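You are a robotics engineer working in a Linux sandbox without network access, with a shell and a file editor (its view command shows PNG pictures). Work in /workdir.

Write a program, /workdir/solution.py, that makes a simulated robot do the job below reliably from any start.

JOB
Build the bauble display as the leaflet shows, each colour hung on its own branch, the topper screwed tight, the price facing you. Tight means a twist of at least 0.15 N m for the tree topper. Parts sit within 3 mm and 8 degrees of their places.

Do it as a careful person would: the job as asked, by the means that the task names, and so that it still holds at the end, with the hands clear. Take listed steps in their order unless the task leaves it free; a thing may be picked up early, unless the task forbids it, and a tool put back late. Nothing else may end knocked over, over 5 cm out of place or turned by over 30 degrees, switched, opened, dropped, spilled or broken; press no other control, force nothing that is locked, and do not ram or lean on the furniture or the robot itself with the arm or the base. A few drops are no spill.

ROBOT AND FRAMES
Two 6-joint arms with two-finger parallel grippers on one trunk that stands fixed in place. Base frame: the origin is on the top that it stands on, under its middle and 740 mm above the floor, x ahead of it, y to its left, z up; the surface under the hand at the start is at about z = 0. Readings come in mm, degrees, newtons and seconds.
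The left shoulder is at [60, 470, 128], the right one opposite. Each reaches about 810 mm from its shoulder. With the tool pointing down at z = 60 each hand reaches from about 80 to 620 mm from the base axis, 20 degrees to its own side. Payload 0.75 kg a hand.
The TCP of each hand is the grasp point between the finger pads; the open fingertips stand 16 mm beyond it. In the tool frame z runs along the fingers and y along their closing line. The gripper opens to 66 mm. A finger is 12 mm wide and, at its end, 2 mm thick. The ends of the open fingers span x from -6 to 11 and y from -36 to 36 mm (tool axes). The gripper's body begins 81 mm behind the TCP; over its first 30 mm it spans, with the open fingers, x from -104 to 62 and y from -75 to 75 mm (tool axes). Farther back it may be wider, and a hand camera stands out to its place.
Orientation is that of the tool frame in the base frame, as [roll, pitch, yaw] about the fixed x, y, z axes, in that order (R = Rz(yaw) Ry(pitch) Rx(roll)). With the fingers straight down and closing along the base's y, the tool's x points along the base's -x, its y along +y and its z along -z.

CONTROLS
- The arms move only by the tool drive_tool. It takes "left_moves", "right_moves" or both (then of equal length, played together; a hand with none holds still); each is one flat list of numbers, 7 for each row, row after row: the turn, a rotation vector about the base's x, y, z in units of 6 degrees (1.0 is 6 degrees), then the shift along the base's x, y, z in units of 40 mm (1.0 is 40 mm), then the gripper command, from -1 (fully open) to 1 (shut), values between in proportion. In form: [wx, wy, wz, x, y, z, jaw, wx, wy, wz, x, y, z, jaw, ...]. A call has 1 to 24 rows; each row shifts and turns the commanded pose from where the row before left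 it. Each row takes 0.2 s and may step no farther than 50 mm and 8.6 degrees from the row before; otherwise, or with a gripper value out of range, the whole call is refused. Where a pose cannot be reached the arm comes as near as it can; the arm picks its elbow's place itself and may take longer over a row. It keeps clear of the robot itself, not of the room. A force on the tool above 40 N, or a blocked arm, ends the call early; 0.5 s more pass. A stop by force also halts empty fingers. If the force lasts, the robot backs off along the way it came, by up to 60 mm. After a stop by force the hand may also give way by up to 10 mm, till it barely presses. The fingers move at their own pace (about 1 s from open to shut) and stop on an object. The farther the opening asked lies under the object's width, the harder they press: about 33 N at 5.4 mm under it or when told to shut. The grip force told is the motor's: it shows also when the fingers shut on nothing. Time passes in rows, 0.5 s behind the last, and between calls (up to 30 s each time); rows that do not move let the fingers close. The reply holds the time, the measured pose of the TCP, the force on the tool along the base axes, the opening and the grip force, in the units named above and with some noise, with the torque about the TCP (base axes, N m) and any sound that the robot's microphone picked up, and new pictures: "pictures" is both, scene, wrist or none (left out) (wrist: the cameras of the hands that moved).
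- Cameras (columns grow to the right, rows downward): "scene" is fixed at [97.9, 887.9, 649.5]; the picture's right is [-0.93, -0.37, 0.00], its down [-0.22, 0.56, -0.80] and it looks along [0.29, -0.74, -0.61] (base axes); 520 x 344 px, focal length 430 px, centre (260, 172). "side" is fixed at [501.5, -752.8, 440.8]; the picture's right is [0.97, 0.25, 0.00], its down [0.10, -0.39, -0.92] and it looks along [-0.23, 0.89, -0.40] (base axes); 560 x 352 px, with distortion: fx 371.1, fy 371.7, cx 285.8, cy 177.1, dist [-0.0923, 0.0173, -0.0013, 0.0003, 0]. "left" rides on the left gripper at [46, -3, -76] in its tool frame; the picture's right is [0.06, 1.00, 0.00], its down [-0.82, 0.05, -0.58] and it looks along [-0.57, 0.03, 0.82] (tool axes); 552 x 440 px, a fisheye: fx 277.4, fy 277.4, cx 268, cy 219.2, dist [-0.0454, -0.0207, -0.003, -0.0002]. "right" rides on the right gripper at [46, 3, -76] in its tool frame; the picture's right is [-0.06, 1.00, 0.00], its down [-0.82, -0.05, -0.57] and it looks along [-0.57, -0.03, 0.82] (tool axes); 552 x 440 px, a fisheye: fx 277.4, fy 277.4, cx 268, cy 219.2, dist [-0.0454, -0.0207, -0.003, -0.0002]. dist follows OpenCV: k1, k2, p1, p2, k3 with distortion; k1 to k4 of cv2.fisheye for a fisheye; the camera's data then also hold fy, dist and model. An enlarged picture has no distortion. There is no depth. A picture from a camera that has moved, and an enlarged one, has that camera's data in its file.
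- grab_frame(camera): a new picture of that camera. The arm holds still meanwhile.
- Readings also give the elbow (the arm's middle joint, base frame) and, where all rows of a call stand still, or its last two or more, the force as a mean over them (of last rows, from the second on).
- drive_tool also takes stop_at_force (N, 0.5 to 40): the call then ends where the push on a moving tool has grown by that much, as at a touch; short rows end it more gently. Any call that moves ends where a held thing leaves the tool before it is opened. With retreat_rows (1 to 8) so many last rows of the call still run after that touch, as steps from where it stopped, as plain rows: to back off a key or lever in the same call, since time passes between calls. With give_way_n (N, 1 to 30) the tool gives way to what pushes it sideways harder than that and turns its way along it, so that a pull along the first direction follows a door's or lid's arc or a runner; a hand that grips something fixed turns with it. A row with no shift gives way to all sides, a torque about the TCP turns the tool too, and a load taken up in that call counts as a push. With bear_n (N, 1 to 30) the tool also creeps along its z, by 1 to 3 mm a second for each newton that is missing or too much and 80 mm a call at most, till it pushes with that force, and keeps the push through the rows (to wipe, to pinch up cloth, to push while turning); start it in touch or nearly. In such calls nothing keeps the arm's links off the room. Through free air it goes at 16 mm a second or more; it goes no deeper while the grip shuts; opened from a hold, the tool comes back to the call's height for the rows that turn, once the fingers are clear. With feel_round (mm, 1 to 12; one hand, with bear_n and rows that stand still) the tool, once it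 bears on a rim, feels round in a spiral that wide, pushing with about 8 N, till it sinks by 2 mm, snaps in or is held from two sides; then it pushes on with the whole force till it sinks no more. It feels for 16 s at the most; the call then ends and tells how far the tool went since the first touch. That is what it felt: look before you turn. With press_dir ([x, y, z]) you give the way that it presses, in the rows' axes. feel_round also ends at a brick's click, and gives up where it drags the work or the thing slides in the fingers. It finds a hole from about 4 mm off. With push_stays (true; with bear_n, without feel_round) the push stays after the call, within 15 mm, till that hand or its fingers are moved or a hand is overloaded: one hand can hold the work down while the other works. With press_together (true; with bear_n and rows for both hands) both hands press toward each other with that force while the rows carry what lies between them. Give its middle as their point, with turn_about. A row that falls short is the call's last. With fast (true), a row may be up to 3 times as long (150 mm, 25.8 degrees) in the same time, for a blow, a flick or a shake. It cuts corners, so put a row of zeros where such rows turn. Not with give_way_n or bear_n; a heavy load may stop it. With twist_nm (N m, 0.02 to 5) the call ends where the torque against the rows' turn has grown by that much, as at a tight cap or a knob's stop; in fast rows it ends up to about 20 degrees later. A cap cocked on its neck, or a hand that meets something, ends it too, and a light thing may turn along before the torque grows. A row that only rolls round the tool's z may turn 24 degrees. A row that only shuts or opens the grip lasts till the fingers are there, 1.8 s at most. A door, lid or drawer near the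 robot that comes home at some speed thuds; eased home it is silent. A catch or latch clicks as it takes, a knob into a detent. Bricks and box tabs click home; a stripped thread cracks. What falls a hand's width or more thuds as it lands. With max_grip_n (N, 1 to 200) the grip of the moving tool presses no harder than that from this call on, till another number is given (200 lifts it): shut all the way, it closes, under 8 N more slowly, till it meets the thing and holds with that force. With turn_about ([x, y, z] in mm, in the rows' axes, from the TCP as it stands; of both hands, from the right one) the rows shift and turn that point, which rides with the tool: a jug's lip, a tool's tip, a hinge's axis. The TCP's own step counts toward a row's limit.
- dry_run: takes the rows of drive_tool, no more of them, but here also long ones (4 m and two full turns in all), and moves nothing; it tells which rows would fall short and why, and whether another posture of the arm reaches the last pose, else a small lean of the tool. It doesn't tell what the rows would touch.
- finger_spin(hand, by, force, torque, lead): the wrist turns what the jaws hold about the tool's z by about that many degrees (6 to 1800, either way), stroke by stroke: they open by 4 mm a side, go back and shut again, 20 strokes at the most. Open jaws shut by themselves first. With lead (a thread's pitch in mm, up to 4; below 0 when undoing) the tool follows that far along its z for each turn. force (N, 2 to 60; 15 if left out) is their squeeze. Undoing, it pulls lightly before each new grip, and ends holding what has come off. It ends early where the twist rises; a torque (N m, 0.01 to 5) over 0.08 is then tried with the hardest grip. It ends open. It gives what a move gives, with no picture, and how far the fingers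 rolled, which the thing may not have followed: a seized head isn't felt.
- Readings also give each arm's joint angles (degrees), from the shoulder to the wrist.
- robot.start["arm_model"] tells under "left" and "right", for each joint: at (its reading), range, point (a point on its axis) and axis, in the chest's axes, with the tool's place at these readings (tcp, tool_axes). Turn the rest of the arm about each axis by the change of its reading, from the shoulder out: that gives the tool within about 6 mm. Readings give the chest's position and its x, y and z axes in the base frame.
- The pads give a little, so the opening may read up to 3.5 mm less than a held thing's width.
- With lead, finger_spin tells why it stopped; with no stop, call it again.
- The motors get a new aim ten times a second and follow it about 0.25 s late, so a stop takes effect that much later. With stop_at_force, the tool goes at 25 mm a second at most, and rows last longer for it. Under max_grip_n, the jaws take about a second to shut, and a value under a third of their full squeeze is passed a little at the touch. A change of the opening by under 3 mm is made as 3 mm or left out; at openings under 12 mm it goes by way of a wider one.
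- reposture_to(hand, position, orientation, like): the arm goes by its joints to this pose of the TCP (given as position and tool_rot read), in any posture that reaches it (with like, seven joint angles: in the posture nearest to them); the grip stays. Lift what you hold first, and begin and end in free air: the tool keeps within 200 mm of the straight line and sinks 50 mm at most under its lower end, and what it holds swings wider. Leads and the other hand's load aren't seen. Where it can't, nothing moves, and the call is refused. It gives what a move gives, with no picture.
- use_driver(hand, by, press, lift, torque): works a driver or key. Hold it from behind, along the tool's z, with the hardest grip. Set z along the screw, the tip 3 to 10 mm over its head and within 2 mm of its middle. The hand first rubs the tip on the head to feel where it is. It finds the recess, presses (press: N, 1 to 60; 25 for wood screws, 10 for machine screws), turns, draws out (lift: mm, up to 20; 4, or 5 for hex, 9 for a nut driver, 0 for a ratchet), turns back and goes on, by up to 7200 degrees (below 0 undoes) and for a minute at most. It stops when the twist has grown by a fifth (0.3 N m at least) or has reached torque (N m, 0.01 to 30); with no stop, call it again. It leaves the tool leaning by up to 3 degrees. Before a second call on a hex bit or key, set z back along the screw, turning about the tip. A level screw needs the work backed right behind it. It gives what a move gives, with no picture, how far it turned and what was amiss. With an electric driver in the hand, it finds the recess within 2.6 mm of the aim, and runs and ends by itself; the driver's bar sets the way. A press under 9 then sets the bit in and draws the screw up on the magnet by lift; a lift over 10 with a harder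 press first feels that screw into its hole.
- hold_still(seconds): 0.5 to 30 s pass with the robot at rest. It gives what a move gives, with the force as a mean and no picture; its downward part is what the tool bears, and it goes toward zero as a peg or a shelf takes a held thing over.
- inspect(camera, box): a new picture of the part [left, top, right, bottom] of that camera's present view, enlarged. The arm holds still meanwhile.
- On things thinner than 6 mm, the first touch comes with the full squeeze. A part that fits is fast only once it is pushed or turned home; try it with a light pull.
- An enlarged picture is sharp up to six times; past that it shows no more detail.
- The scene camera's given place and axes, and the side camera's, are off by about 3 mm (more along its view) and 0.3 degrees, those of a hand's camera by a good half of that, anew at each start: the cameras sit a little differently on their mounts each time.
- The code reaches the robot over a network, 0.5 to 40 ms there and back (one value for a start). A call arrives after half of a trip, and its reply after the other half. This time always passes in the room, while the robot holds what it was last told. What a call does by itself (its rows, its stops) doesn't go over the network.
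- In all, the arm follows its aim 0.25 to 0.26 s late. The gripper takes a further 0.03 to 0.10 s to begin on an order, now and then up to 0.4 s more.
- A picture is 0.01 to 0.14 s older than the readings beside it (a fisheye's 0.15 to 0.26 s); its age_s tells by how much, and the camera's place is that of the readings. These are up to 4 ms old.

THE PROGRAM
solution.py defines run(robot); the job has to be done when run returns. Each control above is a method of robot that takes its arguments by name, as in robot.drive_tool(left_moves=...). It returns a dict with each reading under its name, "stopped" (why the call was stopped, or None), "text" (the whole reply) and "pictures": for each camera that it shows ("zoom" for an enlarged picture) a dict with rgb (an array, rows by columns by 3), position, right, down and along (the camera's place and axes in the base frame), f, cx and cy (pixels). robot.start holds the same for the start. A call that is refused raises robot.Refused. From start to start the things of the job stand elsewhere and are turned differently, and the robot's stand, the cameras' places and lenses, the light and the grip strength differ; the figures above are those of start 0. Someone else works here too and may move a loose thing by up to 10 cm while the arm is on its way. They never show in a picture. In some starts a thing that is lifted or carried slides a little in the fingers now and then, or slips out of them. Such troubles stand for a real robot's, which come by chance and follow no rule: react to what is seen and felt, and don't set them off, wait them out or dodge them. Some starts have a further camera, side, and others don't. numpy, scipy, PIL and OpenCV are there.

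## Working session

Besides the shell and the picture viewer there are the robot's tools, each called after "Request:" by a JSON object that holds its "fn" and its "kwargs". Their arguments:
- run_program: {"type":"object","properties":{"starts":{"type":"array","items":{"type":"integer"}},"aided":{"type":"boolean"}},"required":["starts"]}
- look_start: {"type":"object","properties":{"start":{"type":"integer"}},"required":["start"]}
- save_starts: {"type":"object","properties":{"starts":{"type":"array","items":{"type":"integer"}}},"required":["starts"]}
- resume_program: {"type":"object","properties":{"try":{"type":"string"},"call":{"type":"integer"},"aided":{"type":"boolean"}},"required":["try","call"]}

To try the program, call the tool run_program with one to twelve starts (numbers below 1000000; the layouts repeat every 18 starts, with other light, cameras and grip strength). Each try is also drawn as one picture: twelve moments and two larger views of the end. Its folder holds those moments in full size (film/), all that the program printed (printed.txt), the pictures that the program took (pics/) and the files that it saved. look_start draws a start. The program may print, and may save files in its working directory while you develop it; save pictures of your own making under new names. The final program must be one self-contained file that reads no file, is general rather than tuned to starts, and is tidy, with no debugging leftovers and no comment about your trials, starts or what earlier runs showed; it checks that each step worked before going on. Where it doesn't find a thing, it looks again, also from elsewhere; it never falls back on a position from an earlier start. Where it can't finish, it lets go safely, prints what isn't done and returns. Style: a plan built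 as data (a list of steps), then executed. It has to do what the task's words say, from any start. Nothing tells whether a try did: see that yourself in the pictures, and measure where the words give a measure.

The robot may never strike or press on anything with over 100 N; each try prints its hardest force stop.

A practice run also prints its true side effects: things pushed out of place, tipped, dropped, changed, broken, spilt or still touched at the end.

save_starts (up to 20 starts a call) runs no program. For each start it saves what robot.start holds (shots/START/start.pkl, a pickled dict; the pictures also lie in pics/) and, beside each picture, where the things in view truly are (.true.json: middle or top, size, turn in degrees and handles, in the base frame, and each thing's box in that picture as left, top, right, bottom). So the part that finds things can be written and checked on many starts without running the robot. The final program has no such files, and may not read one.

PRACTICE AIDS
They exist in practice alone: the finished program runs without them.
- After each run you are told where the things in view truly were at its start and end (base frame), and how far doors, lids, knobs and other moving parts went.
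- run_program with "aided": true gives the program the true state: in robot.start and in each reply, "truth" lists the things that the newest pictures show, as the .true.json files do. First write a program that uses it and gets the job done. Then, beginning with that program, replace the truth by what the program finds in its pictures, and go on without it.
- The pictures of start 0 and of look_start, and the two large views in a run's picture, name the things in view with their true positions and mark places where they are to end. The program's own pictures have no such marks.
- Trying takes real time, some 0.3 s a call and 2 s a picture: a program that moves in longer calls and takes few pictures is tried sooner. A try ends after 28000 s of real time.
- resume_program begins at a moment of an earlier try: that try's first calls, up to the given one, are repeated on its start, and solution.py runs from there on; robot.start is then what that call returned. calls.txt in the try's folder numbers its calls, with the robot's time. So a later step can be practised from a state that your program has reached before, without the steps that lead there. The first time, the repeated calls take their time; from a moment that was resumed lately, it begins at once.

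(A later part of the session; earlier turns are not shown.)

View /workdir/v/a.png

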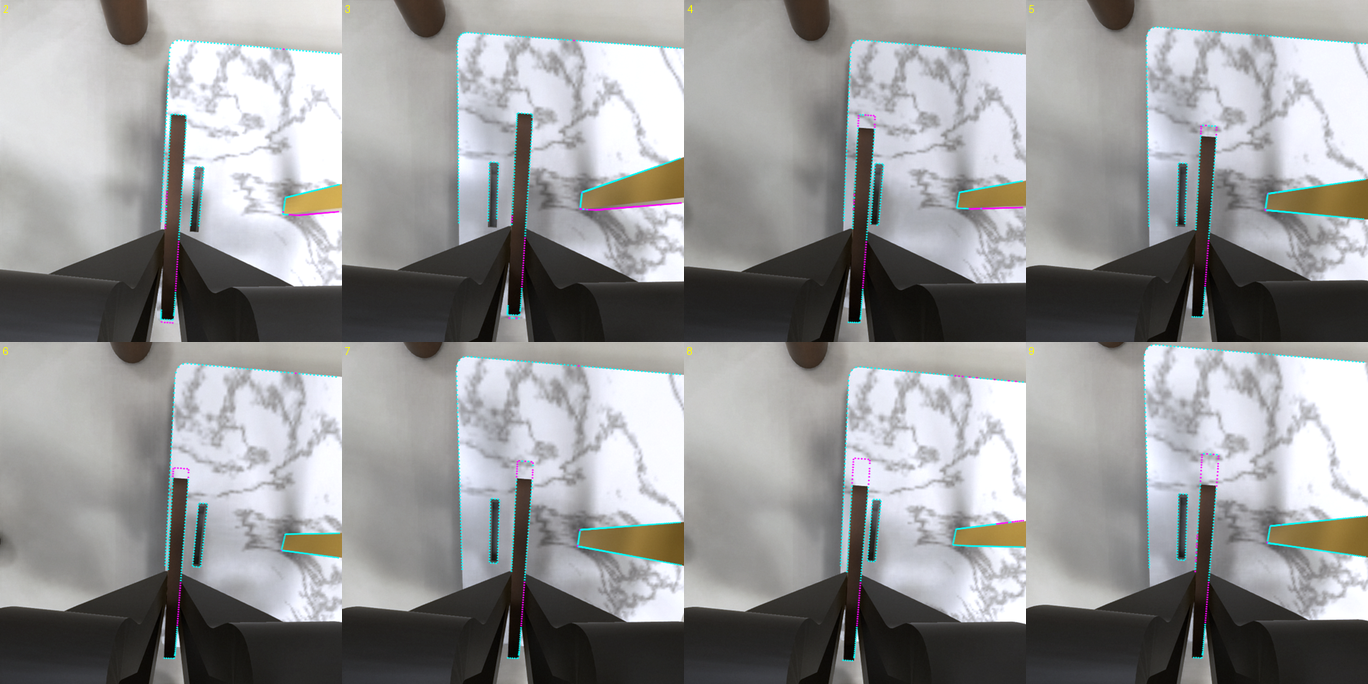

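```bash
cd /workdir && ls && wc -l src/*.py && cat src/_head.py src/a_geom.py src/b_kin.py
```

```text
cal_006_start0.pkl
cal_006_start13.pkl
cal_006_start5.pkl
dev.py
dry.py
e1.py
e2.py
e3.py
e4.py
e5.py
e6.py
e7.py
ed.py
exp_common.py
g.py
kin.py
lay.py
layouts.pkl
lib0.py
mk.sh
mock.py
mos.py
notes.txt
off.py
ov.py
pics
runs
sheet.py
shots
solution.py
src
start0
t1.py
t10.py
t11.py
t12.py
t13.py
t14.py
t15.py
t16.py
t17.py
t18.py
t19.py
t2.py
t20.py
t21.py
t22.py
t23.py
t24.py
t25.py
t26.py
t27.py
t28.py
t3.py
t4.py
t5.py
t6.py
t7.py
t8.py
t9.py
v
zs.py
    9 src/_head.py
  248 src/a_geom.py
  102 src/b_kin.py
  291 src/c_vision.py
  186 src/d_models.py
  240 src/e_arm.py
  213 src/f_cell.py
  158 src/g_hands.py
   83 src/h_post.py
   63 src/i_tag.py
 1593 total
from functools import lru_cache
from itertools import islice, product

import cv2
import numpy as np
from scipy.optimize import least_squares
from scipy.spatial import ConvexHull
from scipy.spatial.transform import Rotation

# ---------------------------------------------------------------- poses

def turn(vector):
    """Rotation matrix of a rotation vector in degrees."""
    return cv2.Rodrigues(np.radians(np.asarray(vector, float)))[0]


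def turn_vector(R):
    return np.degrees(Rotation.from_matrix(R).as_rotvec())


def rot_x(a):
    return turn([a, 0, 0])


def rot_y(a):
    return turn([0, a, 0])


def rot_z(a):
    return turn([0, 0, a])


def pose(p=(0, 0, 0), R=None):
    T = np.eye(4)
    T[:3, 3] = p
    if R is not None:
        T[:3, :3] = R
    return T


def upright(x, y, z=0.0, yaw=0.0):
    return pose((x, y, z), rot_z(yaw))


def inverse(T):
    return pose(-T[:3, :3].T @ T[:3, 3], T[:3, :3].T)


def carry(T, points):
    return np.asarray(points, float) @ T[:3, :3].T + T[:3, 3]


def shifted(T, d):
    return pose(T[:3, 3] + d, T[:3, :3])


def nudged(T, d):
    """T shifted by d[:3] and turned by d[3:] about its own origin, in the outer axes."""
    return pose(T[:3, 3] + d[:3], turn(d[3:]) @ T[:3, :3])


def difference(A, B):
    """The nudge that takes B to A."""
    return np.r_[A[:3, 3] - B[:3, 3], turn_vector(A[:3, :3] @ B[:3, :3].T)]


def heading(v):
    return float(np.degrees(np.arctan2(v[1], v[0])))


def wrap(a, period=360.0):
    return (a + period / 2) % period - period / 2


def unit(v):
    v = np.asarray(v, float)
    return v / (np.linalg.norm(v, axis=-1, keepdims=True) + 1e-12)


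def lean(T):
    """Degrees between the z axis of T and the vertical."""
    return float(np.degrees(np.arccos(np.clip(T[2, 2], -1, 1))))


def pointing(azimuth, tilt):
    """Tool axes with the fingers tilted from straight down toward an azimuth, closing level."""
    return rot_z(azimuth) @ rot_y(180 - tilt)


# ---------------------------------------------------------------- shapes
# Every shape gives its outline as seen from an eye, what it hides, distances to it, and a cloud.

def along_edges(a, b, spacing):
    """Points spread over the segments a-b, and the segment that each belongs to."""
    counts = np.maximum(1, np.round(np.linalg.norm(b - a, axis=1) / spacing)).astype(int)
    index = np.repeat(np.arange(len(a)), counts)
    step = np.arange(len(index)) - np.repeat(np.cumsum(counts) - counts, counts)
    return a[index] + ((step + 0.5) / counts[index])[:, None] * (b - a)[index], index


class Solid:
    """The convex hull of some points."""

    def __init__(self, points, material=None, creases=True):
        self.material, self.creases = material, creases
        self.corners = np.asarray(points, float)
        hull = ConvexHull(self.corners)
        self.planes = np.unique(np.round(hull.equations, 6), axis=0)
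        edges = []
        for i, (face, neighbours) in enumerate(zip(hull.simplices, hull.neighbors)):
            for k, j in enumerate(neighbours):
                if j > i and hull.equations[i, :3] @ hull.equations[j, :3] < 0.99999:
                    edges.append((face[k - 1], face[k - 2], i, j))
        a, b, i, j = np.array(edges).T
        self.a, self.b = self.corners[a], self.corners[b]
        self.n1, self.n2 = hull.equations[i, :3], hull.equations[j, :3]

    def outline(self, eye, spacing):
        sight = unit(eye - self.a)
        f1, f2 = (sight * self.n1).sum(1), (sight * self.n2).sum(1)
        rim = (f1 > 0) != (f2 > 0)
        sharp = (self.n1 * self.n2).sum(1) < 0.6
        keep = rim | (sharp & (np.minimum(f1, f2) > 0.15) & self.creases)
        points, i = along_edges(self.a[keep], self.b[keep], spacing)
        return points, unit(self.b - self.a)[keep][i], unit(self.n1 + self.n2)[keep][i], rim[keep][i]

    def hides(self, eye, points, margin):
        start = self.planes[:, :3] @ eye + self.planes[:, 3] - margin
        slope = (points - eye) @ self.planes[:, :3].T
        t = -start / np.where(np.abs(slope) < 1e-9, 1e-9, slope)
        enter = np.where(slope < 0, t, 0).max(1)
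        leave = np.where(slope >= 0, t, 1).min(1)
        return enter < np.minimum(leave, 1)

    def distance(self, points):
        return (points @ self.planes[:, :3].T + self.planes[:, 3]).max(1)

    def cloud(self, spacing):
        points = np.vstack([self.corners, along_edges(self.a, self.b, spacing)[0]])
        points = points[np.unique(np.round(points / (0.7 * spacing)), axis=0, return_index=True)[1]]
        return np.c_[points, np.zeros(len(points))]


class Rod:
    """A capsule from a to b; with a = b, a ball."""

    def __init__(self, a, b, radius, material=None):
        self.a, self.b = np.asarray(a, float), np.asarray(b, float)
        self.radius, self.material = radius, material
        self.length = np.linalg.norm(self.b - self.a)

    def outline(self, eye, spacing):
        if self.length > 0:
            axis = unit(self.b - self.a)
            centres = along_edges(self.a[None], self.b[None], spacing)[0]
            toward = eye - self.a - axis * ((eye - self.a) @ axis)
            side = unit(np.cross(axis, toward))
            across = np.repeat([side, -side], len(centres), axis=0)
            centres = np.vstack([centres, centres])
            tangents = np.tile(axis, (len(centres), 1))
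        else:
            toward = eye - self.a
            u = unit(np.cross(toward, [0.3, 0.5, 0.8]))
            v = unit(np.cross(toward, u))
            t = np.linspace(0, 2 * np.pi, max(8, int(2 * np.pi * self.radius / spacing)), endpoint=False)[:, None]
            across, tangents, centres = np.cos(t) * u + np.sin(t) * v, np.cos(t) * v - np.sin(t) * u, self.a
        s = min(self.radius / (np.linalg.norm(toward) + 1e-9), 0.99)
        out = across * np.sqrt(1 - s * s) + unit(toward) * s
        return centres + self.radius * out, tangents, out, np.ones(len(out), bool)

    def hides(self, eye, points, margin):
        ray, axis, gap = points - eye, self.b - self.a, eye - self.a
        rr, ra, aa = (ray * ray).sum(1), ray @ axis, axis @ axis
        s = np.clip((rr * (gap @ axis) - ra * (ray @ gap)) / (rr * aa - ra * ra + 1e-9), 0, 1)
        t = np.clip((s * ra - ray @ gap) / rr, 0, 1)
        return self.distance(eye + t[:, None] * ray) < margin

    def distance(self, points):
        axis = self.b - self.a
        s = np.clip((points - self.a) @ axis / (axis @ axis + 1e-9), 0, 1)
        return np.linalg.norm(points - self.a - s[:, None] * axis, axis=1) - self.radius

    def cloud(self, spacing):
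        spine = np.linspace(self.a, self.b, 1 + int(np.ceil(self.length / max(spacing, self.radius / 2))))
        return np.c_[spine, np.full(len(spine), self.radius)]


class Face:
    """The rim of a flat patch or an opening. Its material is what shows inside."""

    def __init__(self, corners, normal, material="dark"):
        self.a = np.asarray(corners, float)
        self.b = np.roll(self.a, -1, axis=0)
        self.normal, self.material = np.asarray(normal, float), material

    def outline(self, eye, spacing):
        keep = unit(eye - self.a) @ self.normal > 0.15
        points, i = along_edges(self.a[keep], self.b[keep], spacing)
        tangents = unit(self.b - self.a)[keep][i]
        out = np.cross(tangents, self.normal)
        out *= np.sign(((points - self.a.mean(0)) * out).sum(1))[:, None]
        return points, tangents, out, np.ones(len(out), bool)

    def hides(self, eye, points, margin):
        return np.zeros(len(points), bool)

    def distance(self, points):
        return np.full(len(points), np.inf)

    def cloud(self, spacing):
        return np.zeros((0, 4))


class Body:
    """Shapes that move as one. Its cloud is a set of balls (x, y, z, radius) spread over them."""

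    def __init__(self, shapes, spacing=5.0):
        self.shapes = shapes
        self.cloud = np.vstack([shape.cloud(spacing) for shape in shapes])
        self.low = (self.cloud[:, :3] - self.cloud[:, 3:]).min(0)
        self.high = (self.cloud[:, :3] + self.cloud[:, 3:]).max(0)

    def cloud_at(self, place):
        return np.c_[carry(place, self.cloud[:, :3]), self.cloud[:, 3]]

    def gap(self, place, cloud, most=40.0):
        """The distance from this body at a place to a cloud, told up to a limit."""
        points, radii = (cloud[:, :3] - place[:3, 3]) @ place[:3, :3], cloud[:, 3]
        near = np.maximum(self.low - points, points - self.high).max(1) - radii < most
        if not near.any():
            return most
        return min(most, *((shape.distance(points[near]) - radii[near]).min() for shape in self.shapes))


def ring(radius, z, sides=32):
    t = 2 * np.pi * (np.arange(sides) + 0.5) / sides
    return np.c_[radius * np.cos(t), radius * np.sin(t), np.full(sides, z)]


def rectangle(half_x, half_y, z, corner=0.0, centre=(0, 0)):
    t = np.radians([0, 30, 60, 90] if corner else [45])
    arcs = [(sx * (half_x - corner + corner * np.cos(a)), sy * (half_y - corner + corner * np.sin(a)))
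            for sx, sy in ((1, 1), (-1, 1), (-1, -1), (1, -1)) for a in t[::sx * sy]]
    return np.c_[np.array(arcs) + centre, np.full(len(arcs), z)]


def block(low, high, material=None):
    return Solid(list(product(*zip(low, high))), material)


def lathe(profile, material=None, sides=32):
    return Solid(np.vstack([ring(r, z, sides) for r, z in profile]), material, creases=False)


def ball(centre, radius, material=None):
    return Rod(centre, centre, radius, material)

# ---------------------------------------------------------------- the arms' geometry

SHOULDER = {"left": np.array([60.0, 470.0, 128.0]), "right": np.array([60.0, -470.0, 128.0])}
UPPER_ARM, FOREARM, HAND = np.array([59.55, 0.0, 300.0]), 300.0, 199.8
JOINT_LOW = np.array([-170, -98, 22, -168, -100, -168.0])
JOINT_HIGH = np.array([170, 66, 156, 168, 121, 168.0])
TOOL_AXES = rot_y(90)


def chain(side, q):
    """The tool's pose, and a point and an axis for each joint."""
    waist = rot_z(q[0])
    elbow = SHOULDER[side] + waist @ rot_y(q[1]) @ UPPER_ARM
    fore = waist @ rot_y(q[1] + q[2] - 90)
    wrist = elbow + FOREARM * fore[:, 0]
    hand = fore @ rot_x(q[3]) @ rot_y(q[4])
    tool = pose(wrist + HAND * hand[:, 0], hand @ rot_x(q[5]) @ TOOL_AXES)
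    points = np.array([SHOULDER[side], SHOULDER[side], elbow, wrist, wrist, wrist])
    axes = np.array([waist[:, 2], waist[:, 1], waist[:, 1], fore[:, 0], hand[:, 1], hand[:, 0]])
    return tool, points, axes


def forward(side, q):
    return chain(side, q)[0]


def jacobian(side, q, point=None):
    """Shift (mm) and turn (degrees) of the tool at a point, for a degree of each joint."""
    tool, points, axes = chain(side, q)
    point = tool[:3, 3] if point is None else point
    return np.vstack([np.radians(np.cross(axes, point - points)).T, axes.T])


def joints_for(side, T, near=None):
    """Joint angles that give a tool pose, or None beyond the arm's length."""
    w = T[:3, 3] - HAND * T[:3, 2] - SHOULDER[side]
    upper = np.linalg.norm(UPPER_ARM)
    c = (w @ w - upper ** 2 - FOREARM ** 2) / (2 * upper * FOREARM)
    if abs(c) > 1:
        return None
    bend, crank = np.arccos(c), np.arctan2(UPPER_ARM[0], UPPER_ARM[2])
    rise = np.arctan2(w[2], np.hypot(w[0], w[1])) + np.arctan2(FOREARM * np.sin(bend), upper + FOREARM * c)
    arm = [heading(w), 90 - np.degrees(crank + rise), np.degrees(bend + crank)]
    M = (rot_z(arm[0]) @ rot_y(arm[1] + arm[2] - 90)).T @ T[:3, :3] @ TOOL_AXES.T
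    wrist = np.degrees([np.arctan2(M[1, 0], -M[2, 0]), np.arccos(np.clip(M[0, 0], -1, 1)), np.arctan2(M[0, 1], M[0, 2])])
    if near is not None:
        ways = [near[3:] + wrap(x - near[3:]) for x in (wrist, wrist * [1, -1, 1] + [180, 0, 180])]
        wrist = min(ways, key=lambda x: np.abs(x - near[3:]).sum())
    return np.r_[arm, wrist]


def within_limits(q):
    return q is not None and bool(np.all(q > JOINT_LOW) and np.all(q < JOINT_HIGH))


def read_joints(side, reply):
    """The joint angles, refined by the finer readings of the tool and the elbow."""
    sign = -1 if side == "left" else 1
    q = np.array(reply[side + "_joint angles"])[[0, 1, 3, 4, 5, 6]] * [sign, 1, 1, sign, 1, sign]
    read = pose(reply[side + "_position"], Rotation.from_euler("xyz", reply[side + "_tool_rot"], degrees=True).as_matrix())
    tool, points, _ = chain(side, q)
    elbow = jacobian(side, q, points[2])[:3] * [1, 1, 0, 0, 0, 0]
    A = np.vstack([jacobian(side, q), 0.3 * elbow, np.eye(6)])
    b = np.r_[difference(read, tool), 0.3 * (reply[side + "_elbow"] - points[2]), np.zeros(6)]
    return q + np.linalg.lstsq(A, b, rcond=None)[0]


class Trail:
    """How an arm's joints trail their commands: they sag under its weight and lag by their friction.

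    A Kalman filter for each joint learns an offset of the command and a factor on the friction.
    """
    FRICTION = np.array([0.15, 0.5, 0.5, 0.14, 0.24, 0.19])
    FRICTION_PER_SAG = np.array([0, 0.5, 0.3, 0.3, 0.3, 0])
    SOFTNESS = np.array([[0, 0, 0], [1.1, 0.68, 0.4], [0, 0.33, 0.2], [0, 0, 0.4], [0, 0, 0.5], [0, 0, 0]]) / 300

    def __init__(self, side):
        self.side, self.push = side, np.zeros(6)
        self.state, self.doubt = np.tile([0.0, 1.0], (6, 1)), np.tile(np.diag([0.09, 0.09]), (6, 1, 1))

    def terms(self, q):
        tool, points, axes = chain(self.side, q)
        links = np.array([points[2] - points[1], points[3] - points[2], tool[:3, 3] - points[3]])
        sag = (self.SOFTNESS * (axes @ np.cross(links, [0, 0, -1]).T)).sum(1)
        return sag, np.c_[np.ones(6), (self.FRICTION + self.FRICTION_PER_SAG * np.abs(sag)) * self.push]

    def aim(self, q):
        """The pose to command so that the joints, pushed as they are now, come to rest at q."""
        sag, terms = self.terms(q)
        return forward(self.side, q - sag + (terms * self.state).sum(1))

    def age(self, offset, friction=0.0):
        self.doubt = self.doubt + np.diag([offset, friction])

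    def learn(self, q, aim, moved):
        sag, terms = self.terms(q)
        miss = joints_for(self.side, aim, q) - q + sag - (terms * self.state).sum(1)
        for j in np.flatnonzero(moved):
            shared = self.doubt[j] @ terms[j]
            gain = shared / (terms[j] @ shared + 0.03)
            self.state[j] += gain * np.clip(miss[j], -1, 1)
            self.doubt[j] -= np.outer(gain, shared)
```

```bash
cd /workdir && cat src/c_vision.py src/d_models.py
```

```text
# ---------------------------------------------------------------- pictures

def ramp(x, zero, one):
    return np.clip((x - zero) / (one - zero), 0, 1)


# How much a pixel looks like each material, from its redness u, blueness v and lightness l,
# all as logarithms and measured against the table top.
MATERIALS = {
    "brass": lambda u, v, l: ramp(v, -0.27, -0.5) * ramp(u, -0.05, 0.08) * ramp(u, 0.9, 0.7),
    "green": lambda u, v, l: ramp(u, -0.05, -0.25) * ramp(v, 0.1, -0.03),
    "brown": lambda u, v, l: ramp(u, 0.04, 0.11) * ramp(u, 0.55, 0.4) * ramp(u + v, -0.08, -0.02) * ramp(v, 0.08, 0.0) * ramp(l, -0.1, -0.4),
    "wood": lambda u, v, l: ramp(u, 0.03, 0.09) * ramp(u, 0.45, 0.3) * ramp(v, -0.06, -0.15) * ramp(v, -0.55, -0.4) * ramp(l, -0.7, -0.3),
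    "marble": lambda u, v, l: ramp(l + 3 * v, -0.2, 0.5) * ramp(np.abs(u), 0.1, 0.05),
    "red": lambda u, v, l: ramp(u, 0.45, 0.75) * ramp(v - 0.2 * u, 0.08, -0.04),
    "pink": lambda u, v, l: ramp(u, 0.2, 0.4) * ramp(v - 0.2 * u, -0.04, 0.08),
    "blue": lambda u, v, l: ramp(u, -0.05, -0.25) * ramp(v, 0.05, 0.2),
    "gold": lambda u, v, l: ramp(u, -0.05, 0.0) * ramp(u, 0.14, 0.09) * ramp(v, -0.03, -0.07) * ramp(v, -0.4, -0.3) * ramp(l, -1.2, -0.8),
    "plywood": lambda u, v, l: ramp(u, 0.04, 0.12) * ramp(u, 0.6, 0.45) * ramp(v, -0.03, -0.12) * ramp(v, -0.55, -0.4),
    "reddish": lambda u, v, l: ramp(u, 0.3, 0.55),
    "dark": lambda u, v, l: ramp(l, 0.2, -2.0),
}


def table_tint(rgb):
    """The colour of the table and the wall, which fill most of a wide picture."""
    c = rgb[::3, ::3].reshape(-1, 3) + 1.0
    u, v = np.log(c[:, 0] / c[:, 1]), np.log(c[:, 2] / c[:, 1])
    plain = (c[:, 1] > 60) & (np.abs(u) < 0.3) & (v > -0.45) & (v < 0.1)
    return np.exp([np.median(u[plain]), 0, np.median(v[plain])])


def sample(image, uv):
    xy = np.ascontiguousarray(uv, np.float32).reshape(-1, uv.shape[-2], 2)
    out = [cv2.remap(image, xy[k:k + 30000], None, cv2.INTER_LINEAR, borderMode=cv2.BORDER_REPLICATE) for k in range(0, len(xy), 30000)]
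    return np.concatenate(out).reshape(uv.shape[:-1] + image.shape[2:])


def camera_pose(data):
    axes = np.array([data["right"], data["down"], data["along"]], float).T
    return pose(data["position"], Rotation.from_matrix(axes).as_matrix())


class Picture:
    """A picture with its lens, its camera's pose, and what of the robot covers part of it."""

    def __init__(self, data, tint, camera=None, cover=()):
        self.camera, self.cover = camera_pose(data) if camera is None else camera, list(cover)
        self.f, self.centre = data["f"], np.array([data["cx"], data["cy"]]) - 0.5
        self.dist = data["dist"] if data.get("model") == "fisheye" else None
        self.colour = cv2.GaussianBlur(data["rgb"].astype(np.float32), (0, 0), 0.7) / tint.astype(np.float32)
        self.size = np.array(self.colour.shape[1::-1])
        logs = np.log(self.colour + 6)
        u, v, green = logs[..., 0] - logs[..., 1], logs[..., 2] - logs[..., 1], logs[..., 1]
        plain = (np.abs(u) < 0.04) & (np.abs(v) < 0.04) & (green > np.log(70))
        level = np.median(green[plain]) if plain.mean() > 0.05 else np.log(140)
        self.features, self.maps = (u, v, green - level), {}
        self.unclaimed = np.ones(green.shape, np.float32)

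    def material(self, name):
        if name not in self.maps:
            self.maps[name] = MATERIALS[name](*self.features).astype(np.float32)
        return self.maps[name]

    def bent(self, angle):
        return angle * (1 + sum(k * angle ** (2 * i + 2) for i, k in enumerate(self.dist)))

    def project(self, points):
        """Pixels of points given in the camera's frame."""
        if self.dist is None:
            return self.centre + self.f * points[:, :2] / np.maximum(points[:, 2:], 1e-3)
        r = np.linalg.norm(points[:, :2], axis=1, keepdims=True) + 1e-9
        return self.centre + self.f * points[:, :2] / r * self.bent(np.minimum(np.arctan2(r, points[:, 2:]), 1.3))

    def rays(self, uv):
        xy = (np.atleast_2d(uv) - self.centre) / self.f
        if self.dist is not None:
            r, angles = np.linalg.norm(xy, axis=1, keepdims=True) + 1e-9, np.linspace(0, 1.3, 200)
            xy = xy / r * np.tan(np.interp(r, self.bent(angles), angles))
        return unit(np.c_[xy, np.ones(len(xy))])

    def shows(self, points, border=4):
        uv = self.project(points)
        return (unit(points)[:, 2] > 0.5) & np.all((uv > border) & (uv < self.size - 1 - border), axis=1)

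    def share_in_view(self, points):
        """The share of some points of the room that lie in the picture, clear of the robot."""
        points = carry(inverse(self.camera), points)
        clear = self.shows(points)
        for shapes, place, margin in self.cover:
            for shape in shapes:
                clear &= ~shape.hides(inverse(place)[:3, 3], carry(inverse(place), points), margin)
        return clear.mean()

    def claim(self, shapes, place):
        """Marks the pixels of a thing that has been found, so that they don't count for another."""
        seen = inverse(self.camera) @ place
        for shape in shapes:
            points = carry(seen, shape.outline(inverse(seen)[:3, 3], 4.0)[0])
            if len(points) > 2 and points[:, 2].min() > 20:
                hull = cv2.convexHull(np.round(self.project(points)).astype(np.int32))
                cv2.fillConvexPoly(self.unclaimed, hull, 0)
                cv2.polylines(self.unclaimed, [hull], True, 0, 7)


# ---------------------------------------------------------------- fitting shapes to pictures

class Outline:
    """Points on the edges of a body that a picture should show."""

    def __init__(self, picture, shapes, place, others, gap=4.0):
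        eye = inverse(place)[:3, 3]
        parts, names = [], []
        for shape in shapes:
            if shape.material is None:
                continue
            spacing = max(0.15, gap * np.linalg.norm(shape.a.reshape(-1, 3).mean(0) - eye) / picture.f)
            points, tangents, out, rim = shape.outline(eye, spacing)
            keep = picture.shows(carry(place, points))
            for other in shapes:
                if other is not shape and keep.any():
                    keep[keep] = ~other.hides(eye, points[keep], -0.05)
            parts.append(np.c_[points, tangents, out, rim][keep])
            names += [shape.material] * int(keep.sum())
        table, keep = np.vstack(parts), np.ones(len(names), bool)
        for other_shapes, other_place, margin in others:
            back = inverse(other_place)
            points = carry(back @ place, table[:, :3])
            for other in other_shapes:
                keep[keep] = ~other.hides(back[:3, 3], points[keep], margin)
        table, self.names = table[keep], np.array(names)[keep]
        self.picture, self.points, self.rim = picture, table[:, :3], table[:, 9] > 0
        self.uv = self.pixels(place)
        along = unit(self.pixels(place, 0.05 * table[:, 3:6]) - self.uv)
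        self.normals = along[:, ::-1] * [1, -1]
        self.normals *= np.where(((self.pixels(place, 0.05 * table[:, 6:9]) - self.uv) * self.normals).sum(1) < 0, -1, 1)[:, None]

    def pixels(self, place, offset=0.0):
        return self.picture.project(carry(place, self.points + offset))

    def edges(self, reach):
        """For each point the offset of the likeliest edge along its normal, and a weight."""
        steps = np.arange(-reach - 3, reach + 3.1, 0.5)
        uv = self.uv[:, None] + steps[:, None] * self.normals[:, None]
        side = self.normals[:, None, ::-1] * [1.2, -1.2]
        colour = sum(sample(self.picture.colour, uv + k * side) for k in (-1, 0, 1)) / 3
        slope = np.linalg.norm(colour[:, 2:] - colour[:, :-2], axis=2)[:, 4:-4]
        level = colour[:, 5:-5].mean(2)
        peak = (slope[:, 1:-1] >= slope[:, :-2]) & (slope[:, 1:-1] > slope[:, 2:])
        trust = ramp(slope / (level + 25), 0.015, 0.09)[:, 1:-1] * peak
        for name in set(self.names):
            rows = self.names == name
            m = sample(self.picture.material(name), uv[rows])
            inner, outer = m[:, 2:-10], m[:, 10:-2]
            if name in ("dark", "marble"):
                trust[rows] *= ramp(inner - outer, 0.0, 0.1)
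            elif name in ("gold", "plywood"):
                trust[rows] *= 0.3 + 0.7 * inner
            else:
                trust[rows] *= np.where(self.rim[rows, None], 0.15 * inner + 0.85 * ramp(inner - outer, 0, 0.4), np.minimum(inner, outer))
        offsets = steps[6:-6]
        score = trust * np.exp(-0.8 * (offsets / reach) ** 2) * (slope[:, 1:-1] / (slope.max(1, keepdims=True) + 1e-6)) ** 0.3
        rows, best = np.arange(len(score)), score.argmax(1)
        a, b, c = slope[rows, best], slope[rows, best + 1], slope[rows, best + 2]
        return offsets[best] + 0.25 * np.clip((c - a) / (2 * b - a - c + 1e-6), -1, 1), trust[rows, best]

    def slide(self, reach, turns=(0,)):
        """The shift and turn in the picture that best lays the outline on its materials."""
        blur = max(1.5, reach / 16)
        grid = np.array(list(product(np.arange(-reach, reach + 1, blur), repeat=2)))
        chosen = np.flatnonzero(self.rim)[::max(1, int(self.rim.sum()) // 150)]
        middle, best = self.uv.mean(0), (-np.inf, self.uv)
        slopes = {}
        for name in set(self.names[chosen]):
            smooth = cv2.GaussianBlur(self.picture.material(name), (0, 0), blur)
            slopes[name] = np.dstack(np.gradient(smooth)[::-1])
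        for angle in turns:
            R = rot_z(angle)[:2, :2]
            uv, score = middle + (self.uv - middle) @ R.T, np.zeros(len(grid))
            for name, slope in slopes.items():
                rows = chosen[self.names[chosen] == name]
                score -= (sample(slope, uv[rows] + grid[:, None]) * (self.normals[rows] @ R.T)).sum((1, 2))
            score *= 1 - 0.15 * (grid ** 2).sum(1) / reach ** 2
            if score.max() > best[0]:
                best = (score.max(), uv + grid[score.argmax()])
        return best[1]


class Fit:
    """Finds the numbers x for which layout(x) explains some pictures.

    layout(x) lists, for each picture, (picture, targets, cover): targets are (shapes, place) pairs to
    be matched, cover are (shapes, place, margin) that may hide them; a place is in the camera's frame.
    """

    def __init__(self, layout, spread, slide=0, turns=(0,), reaches=(10, 6, 4, 2.5, 2)):
        spread = np.asarray(spread, float)
        self.layout, self.prior = layout, np.linalg.inv(spread) if spread.ndim == 2 else np.diag(spread ** -2.0)
        self.x, self.information = np.zeros(len(spread)), self.prior
        self.support, self.counts = [], []
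        if slide:
            outlines, slopes = self.linear()
            for outline, J in zip(outlines, slopes):
                if outline.rim.sum() > 10:
                    moved = (outline.slide(slide, turns) - outline.uv).ravel()
                    A, w = J.reshape(-1, len(self.x)), 3.0 / len(J)
                    self.information = self.information + w * A.T @ A
                    self.x = self.x + np.linalg.solve(self.information, w * A.T @ (moved - A @ self.x))
        for reach in reaches:
            self.refine(reach)

    def places(self, x):
        return [place for _, targets, _ in self.layout(x) for _, place in targets]

    def linear(self):
        outlines = [Outline(picture, shapes, place, [(s, p, 0.3) for k, (s, p) in enumerate(targets) if k != i] + list(cover))
                    for picture, targets, cover in self.layout(self.x) for i, (shapes, place) in enumerate(targets)]
        varied = [self.places(self.x + 0.01 * e) for e in np.eye(len(self.x))]
        return outlines, [np.stack([o.pixels(v[k]) - o.uv for v in varied], axis=2) / 0.01 for k, o in enumerate(outlines)]

    def refine(self, reach):
        self.outlines, slopes = self.linear()
        self.counts = [len(o.uv) for o in self.outlines]
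        self.support = [0.0] * len(self.counts)
        if not sum(self.counts):
            return
        A = np.vstack([np.einsum("nk,nkx->nx", o.normals, J) for o, J in zip(self.outlines, slopes)])
        offsets, trust = np.hstack([o.edges(reach) for o in self.outlines if len(o.uv)])
        step = np.zeros(len(self.x))
        for scale in np.geomspace(reach, max(0.5, reach / 5), 6):
            w = trust / (1 + ((offsets - A @ step) / scale) ** 2) ** 2 / max(1.5, reach / 2) ** 2
            self.information = self.prior + (A.T * w) @ A
            step = np.linalg.solve(self.information, (A.T * w) @ offsets - self.prior @ self.x)
        self.x = self.x + step
        self.misses = offsets - A @ step
        self.found = (np.abs(self.misses) < 1.0) & (trust > 0.25)
        self.support = [part.mean() if len(part) else 0.0 for part in np.split(self.found, np.cumsum(self.counts)[:-1])]

    def doubt(self):
        return np.sqrt(np.diag(np.linalg.inv(self.information)))


def fit_body(pictures, shapes, place, spread, cover=(), **options):
    """The pose near a guess at which some shapes lie on their edges in some pictures."""
    eyes = [inverse(picture.camera) for picture in pictures]
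    hidden = [picture.cover + [(other, eye @ at, 0.5) for other, at in cover] for picture, eye in zip(pictures, eyes)]
    fit = Fit(lambda x: [(picture, [(shapes, eye @ nudged(place, x))], others) for picture, eye, others in zip(pictures, eyes, hidden)],
              spread, **options)
    return nudged(place, fit.x), fit


def best_fit(pictures, shapes, place, spread, cover, slide, enough, turns=(0,)):
    """Like fit_body, but where too little of the outline is found it tries again from farther off."""
    fits = []
    for options in (dict(), dict(slide=slide / 2, turns=turns), dict(slide=slide, turns=turns)):
        fits.append(fit_body(pictures, shapes, place, spread, cover, reaches=(14, 10, 6, 4, 2.5, 2), **options))
        if min(fits[-1][1].support) > enough:
            break
    return max(fits, key=lambda found: np.dot(found[1].support, found[1].counts))


def likeness(picture, probes, places):
    """For each of some poses, how well a part's probes show their materials."""
    seen, score = inverse(picture.camera) @ places, 1.0
    for material, share, points in probes:
        points = (points @ seen[:, :3, :3].transpose(0, 2, 1) + seen[:, None, :3, 3]).reshape(-1, 3)
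        values = sample(picture.material(material) * picture.unclaimed, picture.project(points).reshape(len(places), -1, 2))
        score = score * (values * picture.shows(points).reshape(values.shape)).mean(1) / share
    return score


def sightings(picture, kind, rests, spots, most):
    """The likeliest poses of a part that rests in one of some ways at one of some spots."""
    material, _, points = kind.probes[0]
    places = np.tile(rests[0], (len(spots), 1, 1))
    places[:, :2, 3] += spots
    core = carry(inverse(rests[0]), ring(5, 0, 5) + [0, 0, carry(rests[0], points)[:, 2].mean()])
    spots = spots[likeness(picture, [(material, 1, core)], places) > 0.1]
    if not len(spots):
        return []
    places = np.tile(np.array(rests), (len(spots), 1, 1, 1))
    places[:, :, :2, 3] += spots[:, None]
    places = places.reshape(-1, 4, 4)
    score = np.hstack([likeness(picture, kind.probes, part) for part in np.array_split(places, 1 + len(places) // 20000)])
    found = []
    while score.max() > 0.35 and len(found) < most:
        near = np.linalg.norm(places[:, :2, 3] - places[score.argmax(), :2, 3], axis=1) < 20
        best = np.flatnonzero(near & (score > 0.93 * score.max()))
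        found.append(places[best[np.linalg.norm(places[best, :2, 3] - places[best, :2, 3].mean(0), axis=1).argmin()]])
        score[near] = 0
    return found


# ---------------------------------------------------------------- the hand's shape

WIDEST = 66.0
PAD = np.array([3.4, 0.0, 16.0])
PALM = Body([block((-35, -75, -100), (22, 75, -79)), block((20, -9, -93), (63, 9, -71)),
             block((-105, -28, -150), (-55, 28, -108)), block((-60, -32, -200), (28, 32, -100))], 12)


def finger(sign, width, sections, material=None):
    """A finger from its cross sections: (z, least x, most x, inner y, outer y)."""
    return Solid([(x, sign * (width / 2 + y), z) for z, x0, x1, y0, y1 in sections for x in (x0, x1) for y in (y0, y1)],
                 material, creases=False)


@lru_cache(None)
def fingers(width):
    sections = [(16, -2, 8.5, 0, 2), (-52, -29, 31, 2.5, 25), (-80, -20, 20, 3.5, 25)]
    return Body([finger(sign, width, sections) for sign in (1, -1)], 8)


def fingertips(width):
    return [finger(sign, width, [(16, -1.4, 7.6, 0, 1.6), (0, -7.6, 11, 1.2, 7.2)], "dark") for sign in (1, -1)]


# ---------------------------------------------------------------- the kit

BASE_TOP, POST_TOP, STUD_TOP = 30.0, 269.0, 283.0
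ROD, BEAD = 3.3, 6.0
SLOT = np.array([0.0, -48.0, BASE_TOP])
POST = Body([Solid(np.vstack([rectangle(4, 4, BASE_TOP), rectangle(4, 4, 265), rectangle(2.9, 2.9, POST_TOP)]), "brass", creases=False),
             lathe([(2.9, POST_TOP), (2.9, STUD_TOP - 1.5), (2.0, STUD_TOP)], "brass", 16)])
SLAB = Body([Solid(np.vstack([rectangle(65, 65, 0, 4), rectangle(65, 65, BASE_TOP - 0.1, 4)])),
             Face(rectangle(65, 65, BASE_TOP, 4), (0, 0, 1), "marble"),
             Face(rectangle(15.3, 2.2, BASE_TOP, centre=SLOT[:2]), (0, 0, 1))], 8)


def spun(step, rest=pose(), whole=360):
    return [upright(0, 0, 0, yaw) @ rest for yaw in np.arange(0, whole, step)]


class Grip:
    """The tool's pose on a part that has a point between the pads, some way behind their ends; span is the part's width there."""

    def __init__(self, span, point, azimuth, tilt, depth, roll=0.0, frame=pose()):
        self.tool = frame @ pose(point, pointing(azimuth, tilt) @ rot_z(roll)) @ pose((0, 0, depth) - PAD)
        self.span, self.opening = span, span + (18 if span > 10 else 13)


class Sleeve:
    """Every kind of part tells:

    body: its shapes.
    probes: (material, share, points), where that share of the points shows the material from any side.
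    standing, lying: its poses at the origin as it is laid out, and as it may be after a fall.
    crisp: the share of its outline that a picture may be expected to show.
    grips, loose_grips: ways to hold it, for fitting it and for merely standing it elsewhere.
    """
    crisp = 0.85

    def __init__(self, height):
        self.half = half = height / 2
        self.body = Body([lathe([(11, -half), (11, half)], "brown"),
                          Face(ring(6.3, half, 16), (0, 0, 1)), Face(ring(6.3, -half, 16), (0, 0, -1))])
        self.probes = [("brown", 0.9, np.vstack([ring(7, z, 4) for z in np.linspace(3 - half, half - 8, 5)]))]
        self.standing, self.lying = [pose((0, 0, half))], spun(15, pose((0, 0, 11), rot_y(90)), 180)
        self.symmetries = spun(10)
        self.grips = [Grip(22, (0, 0, half - 11), azimuth, 49, 9) for azimuth in range(0, 360, 10)]
        self.loose_grips = [Grip(22, (0, 0, half - 11), azimuth, tilt, 9, roll)
                            for azimuth in range(0, 360, 15) for tilt, roll in ((0, 0), (25, 0), (60, 0), (35, 180), (45, 180))]


class Branch:
    crisp, half = 0.75, 7.0

    def __init__(self, hangers):
        self.hangers = hangers
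        beads = np.array([(side * (x + d), 0, 0) for side in (1, -1) for x in hangers for d in (-13, 13)], float)
        self.end = beads[:, 0].max()
        shapes = [block((-12, -12, -7), (12, 12, 7), "green")] + [Rod((12 * s, 0, 0), (self.end * s, 0, 0), ROD, "green") for s in (1, -1)]
        shapes += [ball(bead, BEAD, "wood") for bead in beads] + [Face(rectangle(4.15, 4.15, z), (0, 0, z / 7)) for z in (7, -7)]
        self.body = Body(shapes)
        rod = [(side * x, 0, 0) for side in (1, -1) for x in (20, *hangers)]
        self.probes = [("green", 0.9, np.vstack([rectangle(8, 8, 3), rod])), ("wood", 0.9, beads)]
        self.standing, self.lying = spun(2, pose((0, 0, 7)), 180), []
        self.symmetries = spun(180)
        self.grips = [Grip(24, (-5, 0, 3.5), 0, 47, 6, frame=end) for end in self.symmetries]
        self.loose_grips = [Grip(24, (0, 0, 3.5), 0, tilt, 6, frame=end) for end in self.symmetries for tilt in (0, 15, 30, 45)]
        self.loose_grips += [Grip(2 * ROD, (x, 0, 0), 0, tilt, 2.5, frame=end @ pose(R=rot_x(aside)))
                             for end in self.symmetries for x in (-24, 24) for aside in (20, -20) for tilt in (0, 20)]


class Topper:
    crisp, half = 0.6, 0.0
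    body = Body([lathe([(12, 0), (12, 10), (8, 12.5)], "brass"),
                 lathe([(8, 12.5), (14, 18), (16.6, 26), (15.5, 32), (5, 47)], "brass", 12),
                 lathe([(5, 47), (7.5, 52), (4, 57)], "brass", 16), lathe([(4, 57), (1.1, 82)], "brass", 12)])
    probes = [("brass", 0.85, np.vstack([ring(8, 4, 4), ring(12, 26, 6), [(0, 0, 40), (0, 0, 52), (0, 0, 62)]]))]
    standing, lying, symmetries = [pose()], spun(15, pose((-26, 0, 12), rot_y(80))), spun(10)
    grips = [Grip(33, (0, 0, 27), azimuth, 32, 10) for azimuth in range(0, 360, 10)]
    loose_grips = [Grip(33, (0, 0, 27), azimuth, tilt, 10, roll)
                   for azimuth in range(0, 360, 15) for tilt, roll in ((0, 0), (45, 0), (60, 0), (32, 180), (45, 180))]


ARC = np.array([0.0, 0.0, 51.0])
HOOK = np.array([(x, 0, z) for x, z in [(0, 26), (0, 32.5), (-7.5, 40.5), (-7.5, 51), (-5.3, 56.3), (0, 58.5), (5.3, 56.3), (7.5, 51), (7.5, 50)]])


class Bauble:
    """Its hook opens toward +x."""
    crisp = 0.45
    standing, symmetries = [upright(0, 0, 27, 90)], [pose()]
    lying = [T for roll in (90, -90) for T in spun(20, pose((0, 0, 20), rot_y(109) @ rot_z(roll)))]
    grips = [Grip(1.6, ARC, 180, tilt, -2.5) for tilt in (41, 38, 44, 48)]
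    loose_grips = []

    def __init__(self, colour):
        shapes = [ball((0, 0, 1), 19.4, "reddish" if colour in ("red", "pink") else colour), lathe([(7.2, 18.5), (6, 26.2)], "brass", 12)]
        self.body = Body(shapes + [Rod(a, b, 0.8, "brass") for a, b in zip(HOOK, HOOK[1:])])
        self.probes = [(colour, 0.7 if colour == "red" else 0.5, np.vstack([ring(14, 0, 12), ring(8, -8, 4)])),
                       ("brass", 0.5, np.vstack([ring(4, 25, 6), ring(5, 21, 6)]))]


TAB = 8.0


class Tag:
    """Its price is on the side of -y, and its cut edges are dark."""
    crisp = 0.6
    plate = rectangle(29, 16, 0, 4, (0, TAB + 16))[:, [0, 2, 1]]
    body = Body([Solid(np.vstack([plate - (0, 2, 0), plate + (0, 2, 0)])), block((-15, -2, 0), (15, 2, TAB)),
                 Face(plate - (0, 2, 0), (0, -1, 0), "plywood"), Face(plate + (0, 2, 0), (0, 1, 0), "plywood"),
                 Face([(x * s, y * s, z) for s in (1, -1) for x, y, z in ((25, -2, 40), (28.8, -2, 37.4), (28.8, 2, 37.4), (25, 2, 40))], (0, 0, 1))])
    probes = [("reddish", 0.3, np.array(list(product(range(-16, 17, 4), [-2.0], (19, 24, 29))))),
              ("plywood", 0.9, np.array([(x, -2, z) for x in (-25, 25) for z in (14, 24, 34)] + [(x, -2, 37.5) for x in (-15, 0, 15)]))]
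    standing, symmetries = spun(10, pose((0, 0, 4.5))), [pose()]
    lying = [T for face in (90, -90) for T in spun(10, pose((0, 0, 2), rot_x(face)) @ pose((0, 0, -24)))]
    grips = [Grip(4, (-8, 0, 21), 0, tilt, 8, roll, end) for end, tilt, roll in product(spun(180), (28, 34, 22, 40), (0, 180))]
    loose_grips = []


KIT = [("longest branch", Branch((65, 122)), 1), ("long branch", Branch((98,)), 1),
       ("short branch", Branch((74,)), 1), ("shortest branch", Branch((50,)), 1),
       ("long sleeve", Sleeve(75), 1), ("short sleeve", Sleeve(36), 3), ("topper", Topper(), 1),
       ("pink bauble", Bauble("pink"), 2), ("red bauble", Bauble("red"), 4), ("blue bauble", Bauble("blue"), 2),
       ("gold bauble", Bauble("gold"), 2), ("price tag", Tag(), 1)]


class Thing:
    """A part: place is its pose in the room, in_hand in the tool, and seat on the base, where known."""

    def __init__(self, name, kind):
        self.name, self.kind, self.body = name, kind, kind.body
        self.place = self.in_hand = self.seat = None


SPOTS = np.array(list(product(np.arange(90, 520, 2.5), np.arange(-290, 560, 2.5))))


def recognise(pictures, things, spots=SPOTS, fallen=False):
    """Gives a place to each thing without one that some pictures show well enough."""
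    def take(thing):
        for picture in pictures:
            picture.claim(thing.body.shapes, thing.place)

    for thing in things:
        if thing.place is not None:
            take(thing)
    for _, kind, _ in KIT:
        missing = [thing for thing in things if thing.kind is kind and thing.place is None and thing.in_hand is None]
        candidates = []
        for picture, rests in product(pictures if missing else [], [kind.standing] + [kind.lying] * (fallen and len(kind.lying) > 0)):
            for guess in sightings(picture, kind, rests, spots, len(missing) + 3):
                if isinstance(kind, Tag) and carry(inverse(guess), picture.camera[:3, 3])[1] > 0:
                    guess = guess @ upright(0, -4, 0, 180)
                place, fit = fit_body([picture], kind.body.shapes, guess, [5, 5, 1.5, 0.3, 0.3, 12], reaches=(6, 4, 2.5, 2))
                candidates.append((fit.support[0] / kind.crisp * picture.share_in_view(kind.body.cloud_at(place)[:, :3]), picture, place))
        for thing in missing:
            scores = [edges * min(1, likeness(picture, kind.probes, place[None])[0]) ** 2 for edges, picture, place in candidates]
            for score, (_, _, place) in sorted(zip(scores, candidates), key=lambda pair: -pair[0]):
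                cloud = kind.body.cloud_at(place)
                if score > 0.6 and all(other.body.gap(other.place, cloud) > -3 for other in things if other.place is not None):
                    thing.place, thing.score = place, score
                    take(thing)
                    break
```

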